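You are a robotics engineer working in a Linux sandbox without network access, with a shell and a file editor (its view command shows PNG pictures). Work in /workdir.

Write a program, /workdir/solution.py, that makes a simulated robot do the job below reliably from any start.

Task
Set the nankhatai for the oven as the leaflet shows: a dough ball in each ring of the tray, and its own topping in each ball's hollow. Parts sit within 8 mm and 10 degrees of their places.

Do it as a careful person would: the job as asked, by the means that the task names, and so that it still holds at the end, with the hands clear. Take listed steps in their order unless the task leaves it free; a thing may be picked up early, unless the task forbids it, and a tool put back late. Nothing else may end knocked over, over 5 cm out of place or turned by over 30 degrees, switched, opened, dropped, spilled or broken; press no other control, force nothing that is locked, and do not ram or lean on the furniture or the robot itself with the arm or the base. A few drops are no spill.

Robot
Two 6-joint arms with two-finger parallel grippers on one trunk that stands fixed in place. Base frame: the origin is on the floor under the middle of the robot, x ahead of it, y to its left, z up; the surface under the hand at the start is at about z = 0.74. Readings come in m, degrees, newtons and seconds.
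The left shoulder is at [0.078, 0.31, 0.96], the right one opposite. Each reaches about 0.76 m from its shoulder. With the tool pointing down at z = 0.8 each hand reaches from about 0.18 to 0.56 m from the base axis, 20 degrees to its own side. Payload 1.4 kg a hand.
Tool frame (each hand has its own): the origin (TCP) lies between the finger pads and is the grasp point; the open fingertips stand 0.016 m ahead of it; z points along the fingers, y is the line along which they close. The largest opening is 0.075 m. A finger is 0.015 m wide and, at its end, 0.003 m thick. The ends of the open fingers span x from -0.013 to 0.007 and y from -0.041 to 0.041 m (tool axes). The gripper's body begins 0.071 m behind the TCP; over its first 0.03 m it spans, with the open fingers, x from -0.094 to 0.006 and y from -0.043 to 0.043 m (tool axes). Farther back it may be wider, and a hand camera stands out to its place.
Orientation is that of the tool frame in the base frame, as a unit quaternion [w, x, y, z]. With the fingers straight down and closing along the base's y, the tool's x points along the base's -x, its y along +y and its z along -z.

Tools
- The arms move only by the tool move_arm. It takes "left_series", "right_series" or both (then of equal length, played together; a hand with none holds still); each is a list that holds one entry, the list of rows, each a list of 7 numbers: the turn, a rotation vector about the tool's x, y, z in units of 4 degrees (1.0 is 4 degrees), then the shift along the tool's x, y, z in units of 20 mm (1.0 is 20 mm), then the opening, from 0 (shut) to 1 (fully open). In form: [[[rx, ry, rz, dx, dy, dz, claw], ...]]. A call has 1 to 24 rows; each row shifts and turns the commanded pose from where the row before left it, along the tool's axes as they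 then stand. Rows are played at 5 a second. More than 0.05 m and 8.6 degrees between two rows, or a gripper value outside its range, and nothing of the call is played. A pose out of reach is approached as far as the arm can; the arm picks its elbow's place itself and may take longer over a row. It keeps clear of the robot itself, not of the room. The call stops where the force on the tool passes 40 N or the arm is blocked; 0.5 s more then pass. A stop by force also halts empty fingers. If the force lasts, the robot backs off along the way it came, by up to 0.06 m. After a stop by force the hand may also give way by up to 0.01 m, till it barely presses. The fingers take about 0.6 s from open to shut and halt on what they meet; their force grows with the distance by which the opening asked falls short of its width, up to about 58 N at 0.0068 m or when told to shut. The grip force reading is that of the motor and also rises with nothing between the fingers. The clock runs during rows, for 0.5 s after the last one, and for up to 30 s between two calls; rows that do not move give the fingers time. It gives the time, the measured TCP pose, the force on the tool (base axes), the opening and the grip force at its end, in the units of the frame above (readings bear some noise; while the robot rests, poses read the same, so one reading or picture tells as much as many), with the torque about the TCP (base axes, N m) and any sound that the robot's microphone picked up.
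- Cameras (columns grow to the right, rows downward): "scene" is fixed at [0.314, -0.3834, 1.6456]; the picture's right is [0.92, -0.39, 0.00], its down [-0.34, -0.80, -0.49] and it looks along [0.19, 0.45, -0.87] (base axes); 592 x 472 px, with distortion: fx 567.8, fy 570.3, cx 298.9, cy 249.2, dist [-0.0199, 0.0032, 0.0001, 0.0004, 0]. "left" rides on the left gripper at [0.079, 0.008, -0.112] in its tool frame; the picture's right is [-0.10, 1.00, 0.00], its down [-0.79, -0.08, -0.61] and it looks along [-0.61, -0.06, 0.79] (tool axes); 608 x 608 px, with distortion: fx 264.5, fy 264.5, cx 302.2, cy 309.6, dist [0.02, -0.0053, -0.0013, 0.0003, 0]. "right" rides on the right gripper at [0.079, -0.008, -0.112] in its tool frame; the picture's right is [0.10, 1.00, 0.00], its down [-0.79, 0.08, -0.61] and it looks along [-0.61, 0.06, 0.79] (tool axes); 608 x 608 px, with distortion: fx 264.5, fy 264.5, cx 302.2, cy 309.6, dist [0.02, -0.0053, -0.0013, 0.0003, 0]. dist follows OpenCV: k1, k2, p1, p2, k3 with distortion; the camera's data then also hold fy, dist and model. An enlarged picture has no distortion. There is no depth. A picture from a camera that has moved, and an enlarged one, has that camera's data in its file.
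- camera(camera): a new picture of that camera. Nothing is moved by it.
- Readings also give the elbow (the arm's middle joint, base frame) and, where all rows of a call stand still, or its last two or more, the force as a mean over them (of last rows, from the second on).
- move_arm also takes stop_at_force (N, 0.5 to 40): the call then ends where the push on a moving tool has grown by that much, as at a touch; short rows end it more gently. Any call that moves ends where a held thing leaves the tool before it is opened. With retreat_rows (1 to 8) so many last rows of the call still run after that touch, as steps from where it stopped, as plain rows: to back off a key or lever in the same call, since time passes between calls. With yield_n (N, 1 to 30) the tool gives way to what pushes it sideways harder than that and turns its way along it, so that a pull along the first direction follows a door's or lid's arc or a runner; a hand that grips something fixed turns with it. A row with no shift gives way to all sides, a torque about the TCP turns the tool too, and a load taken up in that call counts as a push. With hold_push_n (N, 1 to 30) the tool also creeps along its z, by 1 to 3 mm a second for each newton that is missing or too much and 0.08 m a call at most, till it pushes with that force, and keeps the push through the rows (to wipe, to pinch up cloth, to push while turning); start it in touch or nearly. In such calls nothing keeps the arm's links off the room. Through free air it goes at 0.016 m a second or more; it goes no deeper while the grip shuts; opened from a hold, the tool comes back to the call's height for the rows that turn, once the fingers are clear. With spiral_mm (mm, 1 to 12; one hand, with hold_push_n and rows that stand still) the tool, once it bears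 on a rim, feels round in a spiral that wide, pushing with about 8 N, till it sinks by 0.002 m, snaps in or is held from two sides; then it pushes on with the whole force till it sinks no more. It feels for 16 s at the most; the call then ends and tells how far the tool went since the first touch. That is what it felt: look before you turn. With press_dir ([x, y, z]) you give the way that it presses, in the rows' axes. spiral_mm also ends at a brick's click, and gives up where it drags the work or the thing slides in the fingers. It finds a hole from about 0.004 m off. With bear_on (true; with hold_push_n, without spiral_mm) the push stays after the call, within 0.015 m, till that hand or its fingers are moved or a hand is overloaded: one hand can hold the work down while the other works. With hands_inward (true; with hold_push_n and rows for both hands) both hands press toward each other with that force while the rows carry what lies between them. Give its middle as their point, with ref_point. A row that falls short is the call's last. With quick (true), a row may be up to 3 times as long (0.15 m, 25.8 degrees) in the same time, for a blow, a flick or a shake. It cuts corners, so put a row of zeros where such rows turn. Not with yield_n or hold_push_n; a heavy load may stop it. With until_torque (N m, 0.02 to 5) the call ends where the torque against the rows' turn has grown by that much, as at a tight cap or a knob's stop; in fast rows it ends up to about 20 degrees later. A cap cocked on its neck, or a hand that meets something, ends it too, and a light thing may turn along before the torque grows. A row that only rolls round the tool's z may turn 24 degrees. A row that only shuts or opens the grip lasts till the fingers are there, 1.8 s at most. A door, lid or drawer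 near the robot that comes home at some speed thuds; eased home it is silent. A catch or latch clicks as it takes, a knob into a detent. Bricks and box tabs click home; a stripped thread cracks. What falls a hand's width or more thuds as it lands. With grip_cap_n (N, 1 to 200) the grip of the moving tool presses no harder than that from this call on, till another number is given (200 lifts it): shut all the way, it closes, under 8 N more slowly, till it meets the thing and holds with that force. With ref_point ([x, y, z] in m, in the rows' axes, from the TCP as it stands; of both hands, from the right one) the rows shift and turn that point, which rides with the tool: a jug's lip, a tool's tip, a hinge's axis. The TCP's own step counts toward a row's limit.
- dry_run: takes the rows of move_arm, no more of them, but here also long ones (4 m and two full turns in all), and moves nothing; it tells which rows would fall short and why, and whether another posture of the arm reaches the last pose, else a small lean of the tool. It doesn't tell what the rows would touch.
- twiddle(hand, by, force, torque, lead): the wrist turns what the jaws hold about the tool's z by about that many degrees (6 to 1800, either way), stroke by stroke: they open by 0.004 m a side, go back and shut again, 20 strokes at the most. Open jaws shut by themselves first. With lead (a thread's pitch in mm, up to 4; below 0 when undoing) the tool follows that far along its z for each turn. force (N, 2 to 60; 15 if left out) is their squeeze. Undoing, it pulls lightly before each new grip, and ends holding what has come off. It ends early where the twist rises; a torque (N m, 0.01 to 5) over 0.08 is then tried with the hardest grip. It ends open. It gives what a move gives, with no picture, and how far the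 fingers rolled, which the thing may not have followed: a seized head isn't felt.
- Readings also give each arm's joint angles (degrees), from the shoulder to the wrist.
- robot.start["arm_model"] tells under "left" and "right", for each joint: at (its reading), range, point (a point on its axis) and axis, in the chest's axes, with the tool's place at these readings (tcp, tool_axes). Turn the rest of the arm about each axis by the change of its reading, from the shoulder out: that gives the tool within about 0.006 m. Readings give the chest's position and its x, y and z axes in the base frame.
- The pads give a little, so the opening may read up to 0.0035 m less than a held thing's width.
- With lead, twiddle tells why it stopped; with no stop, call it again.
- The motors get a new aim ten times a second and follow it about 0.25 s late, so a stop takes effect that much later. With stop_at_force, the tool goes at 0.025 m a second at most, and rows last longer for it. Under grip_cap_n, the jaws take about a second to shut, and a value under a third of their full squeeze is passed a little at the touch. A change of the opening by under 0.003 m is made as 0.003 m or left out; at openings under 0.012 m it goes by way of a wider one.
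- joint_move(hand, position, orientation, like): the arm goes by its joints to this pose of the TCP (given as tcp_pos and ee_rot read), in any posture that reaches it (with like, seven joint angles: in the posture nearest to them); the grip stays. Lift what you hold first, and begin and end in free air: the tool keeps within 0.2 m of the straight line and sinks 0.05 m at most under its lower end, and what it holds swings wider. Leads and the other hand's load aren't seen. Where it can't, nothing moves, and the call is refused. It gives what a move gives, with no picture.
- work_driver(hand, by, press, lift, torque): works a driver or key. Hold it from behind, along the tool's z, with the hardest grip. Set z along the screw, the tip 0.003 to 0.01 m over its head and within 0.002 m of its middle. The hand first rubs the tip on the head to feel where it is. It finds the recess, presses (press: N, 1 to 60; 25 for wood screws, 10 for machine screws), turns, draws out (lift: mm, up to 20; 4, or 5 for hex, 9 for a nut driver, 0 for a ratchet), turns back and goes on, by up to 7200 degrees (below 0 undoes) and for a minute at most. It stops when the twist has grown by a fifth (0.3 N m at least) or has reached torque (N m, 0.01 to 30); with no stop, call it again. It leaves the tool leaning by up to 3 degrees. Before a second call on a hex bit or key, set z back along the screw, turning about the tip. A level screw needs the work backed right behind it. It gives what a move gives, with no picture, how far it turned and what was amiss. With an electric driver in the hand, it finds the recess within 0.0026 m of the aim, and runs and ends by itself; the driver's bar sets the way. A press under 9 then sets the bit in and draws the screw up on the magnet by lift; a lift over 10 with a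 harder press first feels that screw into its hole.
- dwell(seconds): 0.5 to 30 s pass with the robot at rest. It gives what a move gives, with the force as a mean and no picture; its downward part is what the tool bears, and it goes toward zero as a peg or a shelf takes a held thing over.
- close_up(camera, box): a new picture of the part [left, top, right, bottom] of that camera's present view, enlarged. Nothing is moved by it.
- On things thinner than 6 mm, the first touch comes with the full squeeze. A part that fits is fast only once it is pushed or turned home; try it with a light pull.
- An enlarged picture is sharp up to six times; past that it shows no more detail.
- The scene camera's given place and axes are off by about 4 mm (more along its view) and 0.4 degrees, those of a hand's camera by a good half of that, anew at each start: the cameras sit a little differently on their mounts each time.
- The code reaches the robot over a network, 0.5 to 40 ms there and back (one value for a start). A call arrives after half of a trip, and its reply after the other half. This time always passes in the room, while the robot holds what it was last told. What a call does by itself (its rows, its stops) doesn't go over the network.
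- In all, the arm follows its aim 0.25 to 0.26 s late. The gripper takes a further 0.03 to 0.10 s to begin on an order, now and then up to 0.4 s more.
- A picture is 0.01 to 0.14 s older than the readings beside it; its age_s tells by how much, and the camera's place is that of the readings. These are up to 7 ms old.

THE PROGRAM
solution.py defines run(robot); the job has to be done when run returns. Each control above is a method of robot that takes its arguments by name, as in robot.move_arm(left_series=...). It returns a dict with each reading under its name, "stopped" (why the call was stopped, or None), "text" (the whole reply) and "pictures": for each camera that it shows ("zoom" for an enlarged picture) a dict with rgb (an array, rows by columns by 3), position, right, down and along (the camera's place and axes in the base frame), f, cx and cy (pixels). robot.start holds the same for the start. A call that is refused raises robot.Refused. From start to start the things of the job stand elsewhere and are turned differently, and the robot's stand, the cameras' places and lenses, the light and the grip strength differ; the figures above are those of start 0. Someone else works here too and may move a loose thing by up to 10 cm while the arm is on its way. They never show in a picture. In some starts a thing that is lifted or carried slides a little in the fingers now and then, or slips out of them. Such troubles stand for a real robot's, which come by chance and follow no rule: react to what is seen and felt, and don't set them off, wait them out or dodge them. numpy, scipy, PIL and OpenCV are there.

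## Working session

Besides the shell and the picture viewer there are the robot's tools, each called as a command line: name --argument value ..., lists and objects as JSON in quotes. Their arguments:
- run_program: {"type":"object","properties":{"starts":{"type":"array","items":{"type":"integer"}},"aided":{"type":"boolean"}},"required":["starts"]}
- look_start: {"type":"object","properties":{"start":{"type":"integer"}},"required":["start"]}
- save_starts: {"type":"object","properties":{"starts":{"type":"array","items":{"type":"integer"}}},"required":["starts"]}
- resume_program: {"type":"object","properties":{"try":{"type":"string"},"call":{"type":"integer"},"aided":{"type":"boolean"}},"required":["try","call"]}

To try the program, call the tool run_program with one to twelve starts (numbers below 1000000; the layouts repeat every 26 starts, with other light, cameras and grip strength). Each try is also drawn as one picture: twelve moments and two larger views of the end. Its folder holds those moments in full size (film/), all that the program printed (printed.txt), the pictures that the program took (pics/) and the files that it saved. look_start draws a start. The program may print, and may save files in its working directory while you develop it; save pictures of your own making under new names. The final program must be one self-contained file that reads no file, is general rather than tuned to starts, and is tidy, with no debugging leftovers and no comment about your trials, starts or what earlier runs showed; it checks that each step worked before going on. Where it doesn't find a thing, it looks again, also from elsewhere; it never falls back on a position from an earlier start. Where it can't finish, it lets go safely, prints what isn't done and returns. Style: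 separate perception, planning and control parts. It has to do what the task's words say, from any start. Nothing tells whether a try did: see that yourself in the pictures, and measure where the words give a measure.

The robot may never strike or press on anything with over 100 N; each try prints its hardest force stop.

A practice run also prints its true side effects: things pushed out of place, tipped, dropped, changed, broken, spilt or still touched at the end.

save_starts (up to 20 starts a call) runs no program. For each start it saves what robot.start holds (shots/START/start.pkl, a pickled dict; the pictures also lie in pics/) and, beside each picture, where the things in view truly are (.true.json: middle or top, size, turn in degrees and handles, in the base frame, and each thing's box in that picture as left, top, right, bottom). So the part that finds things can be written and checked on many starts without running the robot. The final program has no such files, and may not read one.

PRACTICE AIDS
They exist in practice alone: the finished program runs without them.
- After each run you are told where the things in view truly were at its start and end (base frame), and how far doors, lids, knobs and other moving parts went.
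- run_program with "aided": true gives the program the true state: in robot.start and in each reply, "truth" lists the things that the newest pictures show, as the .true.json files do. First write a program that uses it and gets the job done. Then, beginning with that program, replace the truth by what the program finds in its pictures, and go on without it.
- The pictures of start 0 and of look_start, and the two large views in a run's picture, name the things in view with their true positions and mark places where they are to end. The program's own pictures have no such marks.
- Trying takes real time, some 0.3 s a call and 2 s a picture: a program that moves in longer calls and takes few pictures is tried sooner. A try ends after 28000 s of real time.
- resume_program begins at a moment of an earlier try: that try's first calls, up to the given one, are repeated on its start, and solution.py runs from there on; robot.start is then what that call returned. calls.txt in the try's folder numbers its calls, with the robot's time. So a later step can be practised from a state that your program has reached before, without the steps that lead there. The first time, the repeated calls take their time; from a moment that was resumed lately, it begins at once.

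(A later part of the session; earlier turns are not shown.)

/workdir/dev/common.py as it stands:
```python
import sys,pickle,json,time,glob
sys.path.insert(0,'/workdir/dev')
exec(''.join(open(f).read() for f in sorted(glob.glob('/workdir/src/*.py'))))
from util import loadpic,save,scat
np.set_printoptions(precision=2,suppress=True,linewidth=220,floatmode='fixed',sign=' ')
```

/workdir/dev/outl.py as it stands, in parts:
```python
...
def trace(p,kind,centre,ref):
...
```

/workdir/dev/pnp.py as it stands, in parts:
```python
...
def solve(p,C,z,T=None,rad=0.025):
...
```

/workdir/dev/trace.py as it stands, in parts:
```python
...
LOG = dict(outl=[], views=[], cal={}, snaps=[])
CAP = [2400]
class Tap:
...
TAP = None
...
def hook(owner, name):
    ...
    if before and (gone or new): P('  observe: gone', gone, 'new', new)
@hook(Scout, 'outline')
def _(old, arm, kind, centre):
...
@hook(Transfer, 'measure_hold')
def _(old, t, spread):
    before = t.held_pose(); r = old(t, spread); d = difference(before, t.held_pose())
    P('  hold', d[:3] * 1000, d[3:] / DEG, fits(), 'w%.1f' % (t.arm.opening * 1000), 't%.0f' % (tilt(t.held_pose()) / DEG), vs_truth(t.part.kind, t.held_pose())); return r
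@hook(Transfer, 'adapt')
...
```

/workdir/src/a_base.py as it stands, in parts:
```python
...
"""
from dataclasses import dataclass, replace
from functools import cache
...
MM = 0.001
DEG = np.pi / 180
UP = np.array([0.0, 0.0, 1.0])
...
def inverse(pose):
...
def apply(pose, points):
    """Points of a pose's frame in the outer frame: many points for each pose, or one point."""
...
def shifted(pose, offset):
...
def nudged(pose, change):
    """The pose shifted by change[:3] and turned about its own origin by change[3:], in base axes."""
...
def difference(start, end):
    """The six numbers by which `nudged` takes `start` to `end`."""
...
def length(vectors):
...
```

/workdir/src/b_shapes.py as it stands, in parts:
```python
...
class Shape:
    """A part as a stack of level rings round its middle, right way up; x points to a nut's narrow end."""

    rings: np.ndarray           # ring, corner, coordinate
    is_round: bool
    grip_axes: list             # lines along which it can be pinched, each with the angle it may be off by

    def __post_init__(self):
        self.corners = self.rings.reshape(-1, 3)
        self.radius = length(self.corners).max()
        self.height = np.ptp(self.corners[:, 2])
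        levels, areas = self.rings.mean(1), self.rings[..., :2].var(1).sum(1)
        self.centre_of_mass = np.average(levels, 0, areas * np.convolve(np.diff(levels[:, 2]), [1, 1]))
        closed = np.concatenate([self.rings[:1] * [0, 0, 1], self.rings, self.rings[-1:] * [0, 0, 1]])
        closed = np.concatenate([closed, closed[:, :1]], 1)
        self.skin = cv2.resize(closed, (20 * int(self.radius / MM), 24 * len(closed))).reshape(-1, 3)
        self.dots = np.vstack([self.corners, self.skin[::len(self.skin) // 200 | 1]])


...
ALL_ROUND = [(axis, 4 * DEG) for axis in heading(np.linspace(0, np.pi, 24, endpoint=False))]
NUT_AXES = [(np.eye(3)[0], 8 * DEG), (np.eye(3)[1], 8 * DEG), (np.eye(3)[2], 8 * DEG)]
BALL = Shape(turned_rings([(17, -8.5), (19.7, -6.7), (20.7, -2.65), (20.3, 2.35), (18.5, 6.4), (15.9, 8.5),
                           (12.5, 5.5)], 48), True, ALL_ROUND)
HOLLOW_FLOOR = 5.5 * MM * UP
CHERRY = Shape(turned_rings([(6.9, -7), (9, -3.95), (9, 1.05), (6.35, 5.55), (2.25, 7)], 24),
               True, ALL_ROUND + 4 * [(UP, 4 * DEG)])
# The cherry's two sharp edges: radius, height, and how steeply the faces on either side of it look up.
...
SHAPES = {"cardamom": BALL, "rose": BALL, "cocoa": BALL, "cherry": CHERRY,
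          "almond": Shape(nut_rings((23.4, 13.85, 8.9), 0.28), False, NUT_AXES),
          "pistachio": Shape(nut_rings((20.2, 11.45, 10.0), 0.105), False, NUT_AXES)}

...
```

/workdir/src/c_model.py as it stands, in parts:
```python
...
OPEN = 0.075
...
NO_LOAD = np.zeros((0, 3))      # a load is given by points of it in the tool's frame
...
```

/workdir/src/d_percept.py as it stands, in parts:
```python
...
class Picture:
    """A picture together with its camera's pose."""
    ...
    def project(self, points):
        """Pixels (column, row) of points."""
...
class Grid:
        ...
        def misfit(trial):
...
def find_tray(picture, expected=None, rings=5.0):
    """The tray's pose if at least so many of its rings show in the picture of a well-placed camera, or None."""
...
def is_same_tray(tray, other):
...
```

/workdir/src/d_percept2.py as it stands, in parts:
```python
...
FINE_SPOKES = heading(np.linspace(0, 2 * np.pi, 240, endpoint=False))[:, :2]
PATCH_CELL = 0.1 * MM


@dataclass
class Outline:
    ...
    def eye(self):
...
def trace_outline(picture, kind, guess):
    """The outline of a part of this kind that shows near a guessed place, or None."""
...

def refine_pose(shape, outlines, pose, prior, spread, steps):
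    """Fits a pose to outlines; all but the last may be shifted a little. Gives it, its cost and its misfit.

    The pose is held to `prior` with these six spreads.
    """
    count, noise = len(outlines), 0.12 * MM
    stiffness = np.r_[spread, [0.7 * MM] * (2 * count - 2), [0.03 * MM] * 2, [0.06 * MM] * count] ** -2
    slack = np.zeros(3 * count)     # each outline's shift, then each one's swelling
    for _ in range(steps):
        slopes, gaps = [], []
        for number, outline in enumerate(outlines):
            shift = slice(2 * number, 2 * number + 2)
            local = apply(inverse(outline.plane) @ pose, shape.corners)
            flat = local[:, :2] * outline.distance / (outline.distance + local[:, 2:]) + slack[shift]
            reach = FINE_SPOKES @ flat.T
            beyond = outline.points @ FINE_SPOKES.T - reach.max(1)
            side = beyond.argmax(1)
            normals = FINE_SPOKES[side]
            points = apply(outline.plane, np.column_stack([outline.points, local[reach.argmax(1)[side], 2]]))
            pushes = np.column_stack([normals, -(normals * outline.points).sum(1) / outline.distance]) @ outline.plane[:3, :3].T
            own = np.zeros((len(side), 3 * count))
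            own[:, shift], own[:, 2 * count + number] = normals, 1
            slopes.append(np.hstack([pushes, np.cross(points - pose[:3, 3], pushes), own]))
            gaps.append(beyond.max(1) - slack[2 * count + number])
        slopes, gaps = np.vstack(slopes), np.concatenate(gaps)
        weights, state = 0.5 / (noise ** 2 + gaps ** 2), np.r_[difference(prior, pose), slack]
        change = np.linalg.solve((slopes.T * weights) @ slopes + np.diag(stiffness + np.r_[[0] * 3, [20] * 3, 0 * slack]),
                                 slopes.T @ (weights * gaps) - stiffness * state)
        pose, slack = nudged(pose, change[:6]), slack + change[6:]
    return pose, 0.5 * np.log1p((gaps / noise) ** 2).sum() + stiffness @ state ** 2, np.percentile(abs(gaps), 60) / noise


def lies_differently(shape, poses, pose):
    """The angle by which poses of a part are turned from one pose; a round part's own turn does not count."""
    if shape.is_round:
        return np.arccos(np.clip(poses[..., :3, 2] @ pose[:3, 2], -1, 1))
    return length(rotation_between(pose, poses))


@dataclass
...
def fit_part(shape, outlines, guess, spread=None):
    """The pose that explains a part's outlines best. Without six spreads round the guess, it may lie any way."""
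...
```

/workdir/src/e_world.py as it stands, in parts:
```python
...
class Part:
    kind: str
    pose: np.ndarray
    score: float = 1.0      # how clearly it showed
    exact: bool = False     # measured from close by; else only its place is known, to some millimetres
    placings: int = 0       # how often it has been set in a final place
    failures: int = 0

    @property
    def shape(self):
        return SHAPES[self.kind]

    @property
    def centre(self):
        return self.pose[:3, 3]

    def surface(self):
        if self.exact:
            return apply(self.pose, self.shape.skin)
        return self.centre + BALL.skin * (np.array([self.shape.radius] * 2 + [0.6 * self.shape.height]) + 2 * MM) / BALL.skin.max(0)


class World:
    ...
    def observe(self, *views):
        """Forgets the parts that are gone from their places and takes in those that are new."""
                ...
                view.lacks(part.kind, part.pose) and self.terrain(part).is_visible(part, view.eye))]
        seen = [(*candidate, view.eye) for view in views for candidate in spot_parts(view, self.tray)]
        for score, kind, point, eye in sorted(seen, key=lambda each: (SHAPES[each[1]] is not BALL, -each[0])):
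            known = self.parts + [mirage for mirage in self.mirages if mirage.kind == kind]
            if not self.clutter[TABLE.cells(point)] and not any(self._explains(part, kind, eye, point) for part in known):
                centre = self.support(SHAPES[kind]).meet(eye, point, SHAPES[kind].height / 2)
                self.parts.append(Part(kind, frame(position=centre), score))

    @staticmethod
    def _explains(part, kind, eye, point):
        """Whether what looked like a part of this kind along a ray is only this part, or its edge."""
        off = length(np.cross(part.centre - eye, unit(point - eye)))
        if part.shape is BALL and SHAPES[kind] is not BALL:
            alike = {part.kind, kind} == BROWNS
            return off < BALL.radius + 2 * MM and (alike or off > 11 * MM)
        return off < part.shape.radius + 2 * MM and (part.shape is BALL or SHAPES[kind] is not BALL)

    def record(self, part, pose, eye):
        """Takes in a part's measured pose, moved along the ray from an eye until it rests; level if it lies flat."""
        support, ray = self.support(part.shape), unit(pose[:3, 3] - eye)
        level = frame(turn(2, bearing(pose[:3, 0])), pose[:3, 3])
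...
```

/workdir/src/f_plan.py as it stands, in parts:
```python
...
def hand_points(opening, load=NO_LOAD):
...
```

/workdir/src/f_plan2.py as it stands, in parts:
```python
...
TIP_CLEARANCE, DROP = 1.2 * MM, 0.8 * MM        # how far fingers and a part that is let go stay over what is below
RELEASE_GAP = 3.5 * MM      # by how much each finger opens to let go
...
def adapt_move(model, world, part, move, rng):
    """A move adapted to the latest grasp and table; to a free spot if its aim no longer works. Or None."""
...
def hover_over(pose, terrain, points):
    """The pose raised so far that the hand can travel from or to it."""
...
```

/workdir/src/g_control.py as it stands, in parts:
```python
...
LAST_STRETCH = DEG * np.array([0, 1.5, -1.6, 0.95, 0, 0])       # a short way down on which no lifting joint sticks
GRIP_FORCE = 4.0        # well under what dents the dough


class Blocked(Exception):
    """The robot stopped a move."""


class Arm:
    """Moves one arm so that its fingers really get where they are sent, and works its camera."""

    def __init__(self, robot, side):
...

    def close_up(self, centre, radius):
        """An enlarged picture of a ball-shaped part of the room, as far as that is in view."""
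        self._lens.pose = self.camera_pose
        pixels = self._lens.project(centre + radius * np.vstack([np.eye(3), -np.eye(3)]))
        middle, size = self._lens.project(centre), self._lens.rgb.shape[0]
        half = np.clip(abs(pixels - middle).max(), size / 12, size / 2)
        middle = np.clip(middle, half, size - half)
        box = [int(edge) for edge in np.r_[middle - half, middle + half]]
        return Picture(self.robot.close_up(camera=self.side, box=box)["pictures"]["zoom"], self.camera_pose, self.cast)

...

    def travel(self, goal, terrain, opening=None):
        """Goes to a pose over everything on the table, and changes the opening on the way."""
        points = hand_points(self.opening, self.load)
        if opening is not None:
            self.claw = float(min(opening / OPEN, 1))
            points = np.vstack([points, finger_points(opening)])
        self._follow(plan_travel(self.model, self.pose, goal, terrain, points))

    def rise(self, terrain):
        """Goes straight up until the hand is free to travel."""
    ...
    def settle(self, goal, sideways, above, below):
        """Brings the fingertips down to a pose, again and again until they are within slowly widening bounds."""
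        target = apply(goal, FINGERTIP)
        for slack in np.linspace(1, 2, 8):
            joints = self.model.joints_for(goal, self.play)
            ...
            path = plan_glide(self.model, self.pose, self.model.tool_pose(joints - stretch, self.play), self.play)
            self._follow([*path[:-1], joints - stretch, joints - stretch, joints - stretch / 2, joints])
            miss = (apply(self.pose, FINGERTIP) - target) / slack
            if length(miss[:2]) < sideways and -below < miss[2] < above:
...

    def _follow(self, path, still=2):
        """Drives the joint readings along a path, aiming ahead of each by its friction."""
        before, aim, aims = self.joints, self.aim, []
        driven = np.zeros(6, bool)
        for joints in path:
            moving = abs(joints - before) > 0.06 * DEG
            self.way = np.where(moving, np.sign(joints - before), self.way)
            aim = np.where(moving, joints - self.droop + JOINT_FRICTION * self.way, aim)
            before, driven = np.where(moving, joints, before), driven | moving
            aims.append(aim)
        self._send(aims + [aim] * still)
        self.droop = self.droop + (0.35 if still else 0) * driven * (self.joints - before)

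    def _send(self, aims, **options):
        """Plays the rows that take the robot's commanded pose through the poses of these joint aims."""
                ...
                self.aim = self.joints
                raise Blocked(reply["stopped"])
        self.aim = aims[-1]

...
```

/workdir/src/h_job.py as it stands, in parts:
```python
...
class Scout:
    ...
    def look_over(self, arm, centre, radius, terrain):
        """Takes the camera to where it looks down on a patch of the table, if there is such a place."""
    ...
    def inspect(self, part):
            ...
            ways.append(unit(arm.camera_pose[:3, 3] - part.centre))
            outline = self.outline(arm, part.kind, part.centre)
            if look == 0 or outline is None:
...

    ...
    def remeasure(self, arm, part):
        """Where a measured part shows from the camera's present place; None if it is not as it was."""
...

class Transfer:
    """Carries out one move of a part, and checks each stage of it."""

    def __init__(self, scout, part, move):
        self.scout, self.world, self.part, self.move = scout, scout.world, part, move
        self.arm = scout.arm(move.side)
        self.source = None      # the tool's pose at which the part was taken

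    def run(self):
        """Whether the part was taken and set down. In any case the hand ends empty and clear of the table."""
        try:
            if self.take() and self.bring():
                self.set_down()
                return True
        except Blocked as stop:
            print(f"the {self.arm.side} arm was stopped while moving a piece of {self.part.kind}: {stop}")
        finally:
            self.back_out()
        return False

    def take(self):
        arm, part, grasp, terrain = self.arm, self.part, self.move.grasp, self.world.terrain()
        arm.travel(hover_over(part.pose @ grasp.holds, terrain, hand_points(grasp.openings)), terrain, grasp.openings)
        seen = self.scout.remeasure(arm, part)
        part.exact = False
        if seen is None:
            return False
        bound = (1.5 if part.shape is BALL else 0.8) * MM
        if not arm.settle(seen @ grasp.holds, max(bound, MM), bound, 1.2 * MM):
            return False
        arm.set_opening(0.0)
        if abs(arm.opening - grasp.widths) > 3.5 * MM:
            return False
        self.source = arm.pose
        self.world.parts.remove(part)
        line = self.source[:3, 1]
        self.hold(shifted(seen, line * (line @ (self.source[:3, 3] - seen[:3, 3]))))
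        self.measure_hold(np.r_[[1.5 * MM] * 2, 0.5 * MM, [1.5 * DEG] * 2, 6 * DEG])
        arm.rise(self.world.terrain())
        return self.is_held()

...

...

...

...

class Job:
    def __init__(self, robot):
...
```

```bash
cd /workdir; cat dev/t_plan.py dev/t_surv.py dev/runlog.py; ls runs | sed 's/_start.*//' | uniq -c | tr '\n' ' '; du -sh runs; df -h /workdir | tail -1
```

```text
exec(open('common.py').read());exec(open('data.py').read())
for k in ('cherry','almond','pistachio','rose'):
    sh=SHAPES[k];ups,t=resting_tilts(sh);a=np.arccos(ups[:,2])/DEG
    side=abs(ups[:,0])<0.1 if not sh.is_round else a>-1
    print(k,sh.centre_of_mass*1000,len(sh.dots),[(b,int(t[side&(abs(a-b)<4)].mean()/DEG)) for b in range(10,180,8)])
rng=np.random.default_rng(0);models=[ArmModel('left'),ArmModel('right')]
for m in models: m._set_errors(np.zeros(36))
def desc(T):
    return 'yaw %4.0f pitch %3.0f roll %3.0f'%(bearing(T[:3,1])/DEG-90,np.arctan2(-T[2,0],-T[2,2])/DEG,np.arcsin(T[2,1])/DEG)
for s in sys.argv[1:]:
    L=pickle.load(open(f'../runs/013_start{s}/log.pkl','rb'));s=int(s);tray=shifted(L['tray'],(LINER_Z-L['tray'][2,3])*UP)
    V=[TableView(pic2(dict(s=s),o),L['cal'][o['h']]['mount'],OPEN) for o in L['over']]
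    W=World();W.arrange(tray,*map_table(V,tray));W.observe(*V);W.parts=[p for p in W.parts if p.score>0.75 and p.centre[0]<0.67]
    I=load_items(f'../runs/013_start{s}/log.pkl')
    for p in list(W.parts):
        m=[i for i in I if length(p.centre-i['t']['centre'])<0.012 and i['kind']==p.kind]
        if m:
            O=[trace_outline(pic2(m[0],v),p.kind,p.centre) for v in m[0]['views']];O=[o for o in O if o];W.record(p,fit_part(p.shape,O,p.pose).pose,O[-1].eye)
        else: p.pose=frame(turn(2,rng.uniform(0,7)),[*p.centre[:2],W.ground.height(p.centre)+p.shape.height/2]);p.exact=True
    for kind in ROWS:
        for n in range(12):
            places=W.open_places(kind);loose=[p for p in W.parts if p.kind==kind and W.ring_of(p) is None]
            if not places: break
            if not loose:
                r,pl=list(places.items())[0];W.parts.append(Part(kind,pl,exact=True));continue
            p=min(loose,key=lambda p:(p.failures,p.centre[0]));t0=time.time();mv=plan_move(models,W,p,places,rng)
            if mv is None: print(s,kind,p.centre,'NONE');p.failures+=1;W.parts.remove(p);continue
            T=p.pose@mv.grasp.holds
            print(s,'%-9s'%kind,p.centre[:2],'t%3.0f'%(tilt(p.pose)/DEG),mv.side[0],'w%.0f gap%.1f'%(mv.grasp.widths*1000,(mv.grasp.openings-mv.grasp.widths)*500),desc(T),'r%.2f'%mv.grasp.risks,'->',mv.ring,mv.setting[:2,3],'t%3.0f'%(tilt(mv.setting)/DEG),desc(mv.release),'drop %.1f'%(1000*(mv.release-mv.setting@mv.grasp.holds)[2,3]),'risk %.2f'%mv.risk,'%.1fs'%(time.time()-t0))
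            P=mv.setting;ups,t=resting_tilts(p.shape);rest=t[np.argmax(ups@P[2,:3])]
            if rest<20*DEG: P=frame(turn(2,bearing(P[:3,0])),P[:3,3])
            p.pose=shifted(P,-W.support(p.shape).clearance(P,p.shape.dots)*UP)
exec(open('common.py').read());exec(open('runlog.py').read())
ims=[]
for run in sys.argv[1:]:
    L=load_log(run);V=[log_view(L,e) for e in L['views'][:10]];W=World();tray=L['table'][0];W.arrange(tray,*map_table(V,tray));W.observe(*V)
    print(run,[np.round(b[1]*1000) for b in W.boards],len(W.parts),[f'{p.kind[:4]}{p.centre[:2]}{p.score:.2f}' for p in W.parts if p.score<0.9 and p.shape is not BALL]);print([v.eye for v in V])
    ims.append(cv2.resize(stitched(V,W),None,fx=0.66,fy=0.66,interpolation=cv2.INTER_AREA))
while len(ims)%2: ims.append(0*ims[0])
save('a',np.vstack([np.hstack(ims[k:k+2]) for k in range(0,len(ims),2)]))
save('b',np.vstack([np.hstack([cv2.resize(v.picture.rgb,(360,360),interpolation=cv2.INTER_AREA) for v in V[k:k+5]]) for k in (0,5)]).astype(np.uint8))
def load_log(run):
    L=pickle.load(open(f'../runs/{run}/log.pkl','rb'));L['run']=run;L['models']={}
    for h,c in L['cal'].items():
        m=ArmModel(h);m._set_errors(c['err']);L['models'][h]=m
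    L['files']=sorted([f for f in glob.glob(f'../runs/{run}/pics/*.png') if '/000_' not in f],key=lambda f:int(f.split('/')[-1].split('_')[0]))
    ns=[int(l.split()[0]) for l in open(f'../runs/{run}/calls.txt') if l.split()[-1] in('camera','close_up')];L['k']={n:i for i,n in enumerate(ns)}
    return L
def log_pic(L,e):
    f=L['files'][L['k'][e['n']]];d=dict(e['meta']);d['rgb']=cv2.imread(f)[:,:,::-1].copy()
    return Picture(d,e['pose'],L['cal'][e['side']]['cast'])
def log_view(L,e): return TableView(log_pic(L,e),L['models'][e['side']].mount,e['opening'],e['load'])
def stitched(V,W):
    im=np.zeros(TABLE.shape+(3,),np.float32);w=np.zeros(TABLE.shape)+1e-9
    for v in V:
        P=v.grid.points(BOARD_Z);k=v.shows(P)/length(P-v.eye)**8;im[v.window]+=v.picture.sample(P)*k[...,None];w[v.window]+=k
    im=(im/w[...,None]).astype(np.uint8).copy();P=TABLE.points(TABLE_Z)
    for b in W.boards+[(W.tray,TRAY_SIZE)]: im[abs(inside_plate(*b,P))<0.0006]=(0,255,255)
    im[W.clutter&~morph(W.clutter,'narrow',2*MM)]=(255,0,255)
    for p in W.parts: c=TABLE.cells(p.centre);cv2.circle(im,(int(c[1]),int(c[0])),24 if p.shape is BALL else 13,(255,255,255),1)
    for v in V: c=TABLE.cells(v.eye);cv2.circle(im,(int(c[1]),int(c[0])),5,(0,255,0),-1)
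    return im[::-1,::-1]
      1 002       1 004       1 005       3 006       2 007       4 008       2 009       1 010       1 011       2 012       8 013       2 014       2 015       2 016       6 017       6 018       5 019       5 020 2.7G	runs
/dev/vda        252G  4.2G   77G   6% /
```

```bash
cd /workdir; python - <<'E'
import re
def sub(path, old, new, count=1):
    s=open(path).read()
    assert s.count(old)>=1, (path, old)
    open(path,'w').write(s.replace(old,new,count))
b='src/b_shapes.py'
sub(b,'''    grip_axes: list             # lines along which it can be pinched, each with the angle it may be off by
''','''    grip_axes: list             # lines along which it can be pinched, each with the angle it may be off by
    squeeze: float              # by how much the fingers fall short of its width to hold it without a dent
    softness: float = 1e-4      # by what share a grip may change its width
''')
sub(b,"48), True, ALL_ROUND)","48), True, ALL_ROUND, 2.5 * MM, 0.025)")
sub(b,"True, ALL_ROUND + 4 * [(UP, 4 * DEG)])","True, ALL_ROUND + 4 * [(UP, 4 * DEG)], 1.0 * MM)")
sub(b,"0.28), False, NUT_AXES)","0.28), False, NUT_AXES, 1.5 * MM)")
sub(b,"0.105), False, NUT_AXES)","0.105), False, NUT_AXES, 1.5 * MM)")
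p='src/d_percept2.py'
s=open(p).read()
i=s.index('def refine_pose'); j=s.index('def lies_differently')
s=s[:i]+'''def refine_pose(shape, outlines, pose, prior, spread, steps):
    """Fits a pose to outlines; all but the last may be shifted a little. Gives it, its cost and its misfit.

    The pose is held to `prior` with these six spreads.
    """
    count, noise = len(outlines), 0.12 * MM
    stiffness = np.r_[spread, [0.7 * MM] * (2 * count - 2), [0.03 * MM] * 2, [0.06 * MM] * count,
                      [shape.softness] * len(STRAINS)] ** -2
    slack = np.zeros(len(stiffness) - 6)    # each outline's shift, each one's swelling, and the part's strains
    strained = shape.corners @ STRAINS
    for _ in range(steps):
        slopes, gaps = [], []
        corners = shape.corners + np.tensordot(slack[3 * count:], strained, 1)
        for number, outline in enumerate(outlines):
            shift = slice(2 * number, 2 * number + 2)
            local = apply(inverse(outline.plane) @ pose, corners)
            flat = local[:, :2] * outline.distance / (outline.distance + local[:, 2:]) + slack[shift]
            reach = FINE_SPOKES @ flat.T
            beyond = outline.points @ FINE_SPOKES.T - reach.max(1)
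            side = beyond.argmax(1)
            normals, corner = FINE_SPOKES[side], reach.argmax(1)[side]
            points = apply(outline.plane, np.column_stack([outline.points, local[corner, 2]]))
            pushes = np.column_stack([normals, -(normals * outline.points).sum(1) / outline.distance])
            pushes = pushes @ outline.plane[:3, :3].T
            own = np.zeros((len(side), len(slack)))
            own[:, shift], own[:, 2 * count + number] = normals, 1
            own[:, 3 * count:] = (strained[:, corner] * (pushes @ pose[:3, :3])).sum(-1).T
            slopes.append(np.hstack([pushes, np.cross(points - pose[:3, 3], pushes), own]))
            gaps.append(beyond.max(1) - slack[2 * count + number])
        slopes, gaps = np.vstack(slopes), np.concatenate(gaps)
        weights, state = 0.5 / (noise ** 2 + gaps ** 2), np.r_[difference(prior, pose), slack]
        damping = np.diag(stiffness + np.r_[[0] * 3, [20] * 3, 0 * slack])
        change = np.linalg.solve((slopes.T * weights) @ slopes + damping, slopes.T @ (weights * gaps) - stiffness * state)
        pose, slack = nudged(pose, change[:6]), slack + change[6:]
    cost = 0.5 * np.log1p((gaps / noise) ** 2).sum() + stiffness @ state ** 2
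    return pose, cost, np.percentile(abs(gaps), 60) / noise


'''+s[j:]
s=s.replace('PATCH_CELL = 0.1 * MM\n','''PATCH_CELL = 0.1 * MM
STRAINS = np.array([np.diag([1.0, 0, 0]), np.diag([0, 1.0, 0]), [[0, 0.5, 0], [0.5, 0, 0], [0, 0, 0]]])
''')
open(p,'w').write(s)

g='src/g_control.py'
sub(g,"GRIP_FORCE = 4.0        # well under what dents the dough\n","")
sub(g,'''    """The robot stopped a move."""
''','''    """The robot stopped a move."""


class Slipped(Blocked):
    """The robot stopped a move because something seemed to leave the fingers. On soft things that may be untrue."""
''')
s=open(g).read()
i=s.index('    def close_up'); j=s.index('    def travel')
s=s[:i]+'''    def outline(self, kind, centre):
        """The outline of a part that shows near this place in an enlarged picture, or None."""
        self._lens.pose = self.camera_pose
        pixels = self._lens.project(centre + (SHAPES[kind].radius + 10 * MM) * np.vstack([np.eye(3), -np.eye(3)]))
        middle, size = self._lens.project(centre), self._lens.rgb.shape[0]
        half = np.clip(abs(pixels - middle).max(), size / 12, size / 2)
        middle = np.clip(middle, half, size - half)
        reply = self.robot.close_up(camera=self.side, box=[int(edge) for edge in np.r_[middle - half, middle + half]])
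        return trace_outline(Picture(reply["pictures"]["zoom"], self.camera_pose, self.cast), kind, centre)

    def set_opening(self, opening):
        """Sets the fingers in one stroke, since small corrections come as a hard squeeze."""
        self.claw = float(np.clip(opening / OPEN, 0, 1))
        for _ in range(3):
            with suppress(Slipped):
                self._send([self.aim])
            if abs(self.opening - opening) < 3 * MM:
                break

'''+s[j:]
s=s.replace('''            self._follow([*path[:-1], joints - stretch, joints - stretch, joints - stretch / 2, joints])
''','''            try:
                self._drive([*path[:-1], joints - stretch, joints - stretch, joints - stretch / 2, joints])
            except Slipped:
                if len(self.load):
                    return False
''')
s=s.replace('''    def _follow(self, path, still=2):
''','''    def _follow(self, path, still=2):
        """Drives along a path in free air, and takes it up again after a slip."""
        for _ in range(12):
            try:
                return self._drive(path, still)
            except Slipped:
                path = path[length(path - self.joints).argmin():]
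        raise Blocked("the move was stopped again and again")

    def _drive(self, path, still=2):
''')
s=s.replace('''                raise Blocked(reply["stopped"])''','''                raise (Slipped if "left the tool" in reply["stopped"] else Blocked)(reply["stopped"])''')
open(g,'w').write(s)
sub('src/a_base.py','from dataclasses','from contextlib import suppress\nfrom dataclasses')
sub('src/e_world.py','''    failures: int = 0
''','''    failures: int = 0
    slips: int = 0          # how often the fingers have not held it
''')
h='src/h_job.py'
s=open(h).read()
s=s.replace('self.outline(arm, part.kind, part.centre)','arm.outline(part.kind, part.centre)')
s=s.replace('''    @staticmethod
    def outline(arm, kind, centre):
        return trace_outline(arm.close_up(centre, SHAPES[kind].radius + 10 * MM), kind, centre)

''','')
i=s.index('class Transfer'); j=s.index('class Job')
s=s[:i]+'''class Transfer:
    """Carries out one move of a part, and checks each stage of it."""

    def __init__(self, scout, part, move):
        self.scout, self.world, self.part, self.move = scout, scout.world, part, move
        self.arm = scout.arm(move.side)
        self.source = None      # while the fingers are shut on the part: the tool's pose at which it was taken

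    def run(self):
        """Whether the part was taken and set down. In any case the hand ends empty and clear of the table."""
        try:
            return self.take() and self.deliver()
        except Blocked as stop:
            print(f"the {self.arm.side} arm was stopped while moving a piece of {self.part.kind}: {stop}")
            return False
        finally:
            self.back_out()

    def take(self):
        """Shuts the fingers on the part, if that is still as it was measured."""
        arm, part, grasp, terrain = self.arm, self.part, self.move.grasp, self.world.terrain()
        arm.travel(hover_over(part.pose @ grasp.holds, terrain, hand_points(grasp.openings)), terrain, grasp.openings)
        seen = self.scout.remeasure(arm, part)
        part.exact = False
        if seen is None:
            return False
        bound = (1.5 if part.shape is BALL else 0.8) * MM
        if not arm.settle(seen @ grasp.holds, max(bound, MM), bound, 1.2 * MM):
            return False
        arm.set_opening(grasp.widths - part.shape.squeeze - 0.3 * MM * min(part.slips, 3))
        self.source = arm.pose
        self.world.parts.remove(part)
        line = self.source[:3, 1]
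        self.hold(shifted(seen, line * (line @ (self.source[:3, 3] - seen[:3, 3]))))
        self.measure_hold(np.r_[[1.5 * MM] * 2, 0.5 * MM, [1.5 * DEG] * 2, 6 * DEG])
        return True

    def hold(self, pose):
        self.move = replace(self.move, grasp=replace(self.move.grasp, holds=inverse(pose) @ self.arm.pose))
        self.arm.load = apply(inverse(self.move.grasp.holds), self.part.shape.dots)

    def held_pose(self):
        return self.arm.pose @ inverse(self.move.grasp.holds)

    def measure_hold(self, spread=np.r_[[0.7 * MM] * 3, [1 * DEG] * 3]):
        """Whether the part shows in the fingers. Measures how it sits there: nearly as expected, or else slid."""
        expected = self.held_pose()
        outline = self.arm.outline(self.part.kind, expected[:3, 3])
        for trial in (spread, np.r_[[4 * MM] * 3, [20 * DEG] * 3]) if outline else ():
            fit = fit_part(self.part.shape, [outline], expected, trial)
            if fit.matches:
                self.hold(fit.pose)
                break
        return outline is not None

    def deliver(self):
        """Carries the part to its setting, sees that both are as expected, and lets go."""
        arm, world = self.arm, self.world
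        for _ in range(5):
            arm.rise(world.terrain())
            self.scout.look_over(arm, self.move.setting[:3, 3], 0.06, world.terrain())
            self.check_table()
            if not (self.measure_hold() and self.adapt()):
                return False
            terrain = world.terrain()
            arm.travel(hover_over(self.move.release, terrain, hand_points(arm.opening, arm.load)), terrain)
            self.check_table()
            self.measure_hold()
            if not self.adapt():
                return False
            sideways = 4 * MM if self.move.ring is None else 1.5 * MM if self.part.shape is BALL else MM
            is_over = length((self.move.release - arm.pose)[:2, 3]) < 15 * MM
            if is_over and arm.settle(self.move.release, sideways, 1.2 * MM, DROP):
                self.part.placings += self.move.ring is not None
                self.let_go(self.held_pose())
                return True
        return False

    def check_table(self):
        view = self.arm.view()
        if self.move.ring is not None:
            tray = find_tray(view.picture, self.world.tray, 2.5)
            if tray is not None and not is_same_tray(tray, self.world.tray):
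                raise TrayMoved
        self.world.observe(view)

    def adapt(self):
        move = adapt_move(self.arm.model, self.world, self.part, self.move, self.scout.rng)
        self.move = move or self.move
        return bool(move)

    def let_go(self, pose):
        """Opens the fingers; the part is expected at this pose."""
        self.part.pose = pose
        self.world.parts.append(self.part)
        self.source, self.arm.load = None, NO_LOAD
        self.arm.set_opening(max(self.arm.opening, self.move.grasp.widths) + 2 * RELEASE_GAP)

    def back_out(self):
        """Puts a part that is still held back where it was, and lifts the open hand."""
        arm, terrain = self.arm, self.world.terrain()
        if self.source is not None:
            arm.rise(terrain)
            self.scout.look_over(arm, self.part.centre, 0.06, terrain)
            if self.measure_hold():
                arm.travel(hover_over(self.source, terrain, hand_points(arm.opening, arm.load)), terrain)
                arm.settle(shifted(self.source, DROP * UP), 1.5 * MM, 1.2 * MM, DROP)
            else:
                self.part.slips += 1
            self.let_go(self.part.pose)
        arm.rise(self.world.terrain())


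'''+s[j:]
open(h,'w').write(s)

t='dev/trace.py'
s=open(t).read()
s=s.replace("@hook(Scout, 'outline')","@hook(Arm, 'outline')")
s=s.replace('''def _(old, t, spread):
    before = t.held_pose(); r = old(t, spread); d''','''def _(old, t, *spread):
    before = t.held_pose(); r = old(t, *spread); d''')
s=s.replace("'w%.1f' % (t.arm.opening * 1000), 't%.0f'","'w%.1f/%.1fN' % (t.arm.opening * 1000, TAP.mv[t.arm.side + '_grip_force']), 't%.0f'")
s=s.replace("CAP = [2400]","CAP = [3000]")
open(t,'w').write(s)
E
./build.sh dev/trace.py; rm -rf runs/00[2-9]_*/pics runs/01[0-2]_*/pics runs/014*/pics runs/015*/pics; du -sh runs
```

```text
2032 solution.py
2.3G	runs
```

run_program --starts '[6,18,1,2]' --aided true

```text
start 6: the program ran to its end; ended at 1227 s after 641 calls; force stops 1, the hardest at 40 N; side effects: none; picture: runs/021_start6/film.png
truly, at the start (base frame, m): lined oven tray middle [0.54, 0.125, 0.746], turned -90.0 degrees; cardamom dough ball middle [0.54, 0.384, 0.756], turned -131.0 degrees; whole almond middle [0.518, -0.049, 0.752], turned 20.0 degrees; cardamom dough ball middle [0.609, 0.346, 0.756], turned -90.0 degrees; whole almond middle [0.575, -0.1, 0.752], turned 93.0 degrees; cardamom dough ball middle [0.461, 0.494, 0.756], turned -90.0 degrees; whole almond middle [0.595, -0.211, 0.752], turned -1.0 degrees; rose dough ball middle [0.52, 0.525, 0.756], turned -7.0 degrees; candied cherry middle [0.431, -0.051, 0.755], turned -140.0 degrees; rose dough ball middle [0.534, 0.455, 0.756], turned -127.0 degrees; candied cherry middle [0.494, -0.157, 0.755], turned 55.0 degrees; rose dough ball middle [0.609, 0.42, 0.756], turned -90.0 degrees; candied cherry middle [0.421, -0.204, 0.755], turned 30.0 degrees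; cocoa dough ball middle [0.622, 0.482, 0.756], turned -7.0 degrees; pistachio kernel middle [0.563, -0.21, 0.753], turned -87.0 degrees; cocoa dough ball middle [0.43, 0.334, 0.756], turned -32.0 degrees
truly, at the end (base frame, m): lined oven tray middle [0.54, 0.125, 0.746], turned -90.0 degrees; cardamom dough ball middle [0.606, 0.126, 0.752], turned 173.0 degrees; whole almond middle [0.608, 0.126, 0.762], turned -92.0 degrees; cardamom dough ball middle [0.607, 0.041, 0.752], turned -122.0 degrees; whole almond middle [0.608, 0.21, 0.762], turned -91.0 degrees; cardamom dough ball middle [0.608, 0.21, 0.752], turned -129.0 degrees; whole almond middle [0.608, 0.039, 0.762], turned -94.0 degrees; rose dough ball middle [0.539, 0.209, 0.752], turned 93.0 degrees; candied cherry middle [0.37, 0.009, 0.747], turned -143.0 degrees; rose dough ball middle [0.539, 0.126, 0.752], turned -172.0 degrees; candied cherry middle [0.544, 0.041, 0.764], turned -18.0 degrees; rose dough ball middle [0.54, 0.041, 0.752], turned -102.0 degrees; candied cherry middle [0.539, 0.213, 0.764], turned 125.0 degrees; cocoa dough ball middle [0.468, 0.041, 0.752], turned -66.0 degrees; pistachio kernel middle [0.563, -0.21, 0.753], turned -88.0 degrees; cocoa dough ball middle [0.47, 0.21, 0.752], turned 107.0 degrees
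stopped early: stopped in row 11 (left hand): the force on the tool passed its limit at 40 N (the readings are from after the stop); the commanded pose is now the measured one
Traceback (most recent call last):
  File "solution.py", line 2030, in run
    try: _run(TAP)
         ~~~~^^^^^
  File "solution.py", line 1902, in run
    job.scout.park()
    ~~~~~~~~~~~~~~^^
  File "solution.py", line 1595, in park
    self.arms[side].travel(RESTS[side], self.terrain(), OPEN)
    ~~~~~~~~~~~~~~~~~~~~~~^^^^^^^^^^^^^^^^^^^^^^^^^^^^^^^^^^^
  File "solution.py", line 1478, in travel
    self._follow(plan_travel(self.model, self.pose, goal, terrain, points))
    ~~~~~~~~~~~~^^^^^^^^^^^^^^^^^^^^^^^^^^^^^^^^^^^^^^^^^^^^^^^^^^^^^^^^^^^
  File "solution.py", line 1512, in _follow
    return self._drive(path, still)
           ~~~~~~~~~~~^^^^^^^^^^^^^
  File "solution.py", line 1527, in _drive
    self._send(aims + [aim] * still)
    ~~~~~~~~~~^^^^^^^^^^^^^^^^^^^^^^
  File "solution.py", line 1545, in _send
    raise (Slipped if "left the tool" in reply["stopped"] else Blocked)(reply["stopped"])
<run_path>.Blocked: stopped in row 6 (left hand): the arm was blocked (arm near the robot's body); the commanded pose is now the measured one

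start 18: the program ran to its end; ended at 1395 s after 719 calls; force stops 1, the hardest at 46 N; side effects: none; picture: runs/021_start18/film.png
truly, at the start (base frame, m): lined oven tray middle [0.548, 0.07, 0.746], turned -87.0 degrees; cardamom dough ball middle [0.55, 0.343, 0.756], turned 74.0 degrees; whole almond middle [0.433, -0.113, 0.752], turned -45.0 degrees; cardamom dough ball middle [0.609, 0.262, 0.756], turned -179.0 degrees; whole almond middle [0.509, -0.275, 0.752], turned -146.0 degrees; cardamom dough ball middle [0.43, 0.473, 0.756], turned 162.0 degrees; whole almond middle [0.543, -0.206, 0.752], turned -159.0 degrees; rose dough ball middle [0.439, 0.298, 0.756], turned 75.0 degrees; candied cherry middle [0.502, -0.186, 0.755], turned -130.0 degrees; rose dough ball middle [0.535, 0.444, 0.756], turned -90.0 degrees; candied cherry middle [0.433, -0.282, 0.755], turned -49.0 degrees; rose dough ball middle [0.609, 0.37, 0.756], turned -90.0 degrees; candied cherry middle [0.57, -0.294, 0.755], turned -4.0 degrees; cocoa dough ball middle [0.647, 0.473, 0.756], turned -150.0 degrees; pistachio kernel middle [0.585, -0.112, 0.753], turned -170.0 degrees; cocoa dough ball middle [0.422, 0.364, 0.756], turned -154.0 degrees
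truly, at the end (base frame, m): lined oven tray middle [0.548, 0.07, 0.746], turned -87.0 degrees; cardamom dough ball middle [0.614, 0.075, 0.752], turned 0.0 degrees; whole almond middle [0.614, 0.159, 0.762], turned -88.0 degrees; cardamom dough ball middle [0.621, -0.011, 0.752], turned 119.0 degrees; whole almond middle [0.626, -0.008, 0.762], turned -57.0 degrees; cardamom dough ball middle [0.611, 0.159, 0.752], turned 68.0 degrees; whole almond middle [0.616, 0.074, 0.762], turned -86.0 degrees; rose dough ball middle [0.543, 0.155, 0.752], turned -157.0 degrees; candied cherry middle [0.502, -0.186, 0.755], turned -130.0 degrees; rose dough ball middle [0.547, 0.07, 0.752], turned -132.0 degrees; candied cherry middle [0.433, -0.282, 0.755], turned -49.0 degrees; rose dough ball middle [0.551, -0.012, 0.752], turned -100.0 degrees; candied cherry middle [0.57, -0.294, 0.755], turned -4.0 degrees; cocoa dough ball middle [0.484, -0.017, 0.752], turned 152.0 degrees; pistachio kernel middle [0.585, -0.112, 0.753], turned -170.0 degrees; cocoa dough ball middle [0.476, 0.152, 0.752], turned -39.0 degrees
stopped early: stopped in row 9 (right hand): the force on the tool passed its limit at 46 N (the readings are from after the stop); the commanded pose is now the measured one
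not in place: 1 almond, 3 cherry, 3 pistachio

start 1: the program ran to its end; ended at 704 s after 356 calls; force stops 0; side effects: none; picture: runs/021_start1/film.png
truly, at the start (base frame, m): lined oven tray middle [0.532, 0.087, 0.746], turned -90.0 degrees; cardamom dough ball middle [0.538, 0.388, 0.756], turned -93.0 degrees; whole almond middle [0.627, -0.129, 0.746], turned -72.0 degrees; cardamom dough ball middle [0.609, 0.311, 0.756], turned -93.0 degrees; whole almond middle [0.462, -0.116, 0.752], turned 84.0 degrees; cardamom dough ball middle [0.468, 0.465, 0.756], turned -93.0 degrees; whole almond middle [0.423, -0.157, 0.744], turned 96.0 degrees; rose dough ball middle [0.462, 0.283, 0.756], turned -165.0 degrees; candied cherry middle [0.437, -0.192, 0.755], turned -11.0 degrees; rose dough ball middle [0.542, 0.462, 0.756], turned -93.0 degrees; candied cherry middle [0.435, -0.239, 0.755], turned 5.0 degrees; rose dough ball middle [0.626, 0.394, 0.756], turned -87.0 degrees; candied cherry middle [0.511, -0.276, 0.755], turned 30.0 degrees; cocoa dough ball middle [0.615, 0.459, 0.756], turned -93.0 degrees; pistachio kernel middle [0.465, -0.295, 0.753], turned -55.0 degrees; cocoa dough ball middle [0.439, 0.404, 0.756], turned 19.0 degrees
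truly, at the end (base frame, m): lined oven tray middle [0.532, 0.087, 0.746], turned -90.0 degrees; cardamom dough ball middle [0.599, 0.087, 0.752], turned -173.0 degrees; whole almond middle [0.627, -0.129, 0.746], turned -72.0 degrees; cardamom dough ball middle [0.597, 0.002, 0.752], turned -99.0 degrees; whole almond middle [0.462, -0.116, 0.752], turned 84.0 degrees; cardamom dough ball middle [0.596, 0.171, 0.752], turned -175.0 degrees; whole almond middle [0.31, 0.003, 0.744], turned -134.0 degrees; rose dough ball middle [0.531, 0.172, 0.752], turned -145.0 degrees; candied cherry middle [0.437, -0.192, 0.755], turned -11.0 degrees; rose dough ball middle [0.531, 0.088, 0.752], turned 93.0 degrees; candied cherry middle [0.435, -0.239, 0.755], turned 5.0 degrees; rose dough ball middle [0.531, 0.001, 0.752], turned -148.0 degrees; candied cherry middle [0.511, -0.276, 0.755], turned 30.0 degrees; cocoa dough ball middle [0.462, 0.003, 0.752], turned -155.0 degrees; pistachio kernel middle [0.465, -0.295, 0.753], turned -55.0 degrees; cocoa dough ball middle [0.464, 0.172, 0.752], turned -7.0 degrees
stopped early: stopped in row 4 (right hand): the arm was blocked (arm near the robot's body); the commanded pose is now the measured one
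not in place: 3 almond, 3 cherry, 3 pistachio

start 2: the program ran to its end; ended at 2320 s after 1243 calls; force stops 0; side effects: none; picture: runs/021_start2/film.png
truly, at the start (base frame, m): lined oven tray middle [0.549, 0.034, 0.746], turned -84.0 degrees; cardamom dough ball middle [0.533, 0.343, 0.756], turned -92.0 degrees; whole almond middle [0.576, -0.149, 0.749], turned -132.0 degrees; cardamom dough ball middle [0.636, 0.237, 0.756], turned -33.0 degrees; whole almond middle [0.459, -0.345, 0.752], turned -107.0 degrees; cardamom dough ball middle [0.463, 0.42, 0.756], turned -92.0 degrees; whole almond middle [0.609, -0.215, 0.752], turned -18.0 degrees; rose dough ball middle [0.464, 0.254, 0.756], turned 167.0 degrees; candied cherry middle [0.399, -0.248, 0.747], turned 70.0 degrees; rose dough ball middle [0.537, 0.417, 0.756], turned -92.0 degrees; candied cherry middle [0.571, -0.203, 0.755], turned -46.0 degrees; rose dough ball middle [0.625, 0.327, 0.756], turned 38.0 degrees; candied cherry middle [0.392, -0.19, 0.749], turned -101.0 degrees; cocoa dough ball middle [0.611, 0.414, 0.756], turned -92.0 degrees; pistachio kernel middle [0.489, -0.167, 0.753], turned -23.0 degrees; cocoa dough ball middle [0.438, 0.354, 0.756], turned 89.0 degrees
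truly, at the end (base frame, m): lined oven tray middle [0.549, 0.034, 0.746], turned -84.0 degrees; cardamom dough ball middle [0.623, -0.041, 0.752], turned -85.0 degrees; whole almond middle [0.303, 0.155, 0.744], turned -56.0 degrees; cardamom dough ball middle [0.617, 0.068, 0.752], turned -17.0 degrees; whole almond middle [0.624, -0.041, 0.762], turned -79.0 degrees; cardamom dough ball middle [0.604, 0.126, 0.752], turned -172.0 degrees; whole almond middle [0.62, 0.07, 0.762], turned -51.0 degrees; rose dough ball middle [0.541, 0.118, 0.752], turned -67.0 degrees; candied cherry middle [0.399, -0.248, 0.747], turned 70.0 degrees; rose dough ball middle [0.549, 0.035, 0.752], turned -163.0 degrees; candied cherry middle [0.571, -0.203, 0.755], turned -46.0 degrees; rose dough ball middle [0.553, -0.056, 0.752], turned -23.0 degrees; candied cherry middle [0.392, -0.19, 0.749], turned -101.0 degrees; cocoa dough ball middle [0.489, -0.056, 0.752], turned -78.0 degrees; pistachio kernel middle [0.489, -0.167, 0.753], turned -23.0 degrees; cocoa dough ball middle [0.473, 0.111, 0.752], turned -128.0 degrees
Traceback (most recent call last):
  File "solution.py", line 2030, in run
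    try: _run(TAP)
         ~~~~^^^^^
  File "solution.py", line 1899, in run
    job.run()
    ~~~~~~~^^
  File "solution.py", line 1853, in run
    self.fill_row(kind)
    ~~~~~~~~~~~~~^^^^^^
  File "solution.py", line 1884, in fill_row
    self.scout.inspect(part)
    ~~~~~~~~~~~~~~~~~~^^^^^^
  File "solution.py", line 1940, in new
    def new(*a, **k): return f(old, *a, **k)
                             ~^^^^^^^^^^^^^^
  File "solution.py", line 1989, in _
    old(s, part)
    ~~~^^^^^^^^^
  File "solution.py", line 1684, in inspect
    outline = arm.outline(part.kind, part.centre)
  File "solution.py", line 1940, in new
    def new(*a, **k): return f(old, *a, **k)
                             ~^^^^^^^^^^^^^^
  File "solution.py", line 1976, in _
    o = old(arm, kind, centre)
  File "solution.py", line 1460, in outline
    reply = self.robot.close_up(camera=self.side, box=[int(edge) for edge in np.r_[middle - half, middle + half]])
  File "solution.py", line 1916, in f
    if time.time() - s.t0 > CAP[0]: raise TimeoutError('dev cap')
                                    ^^^^^^^^^^^^^^^^^^^^^^^^^^^^^
TimeoutError: dev cap
```

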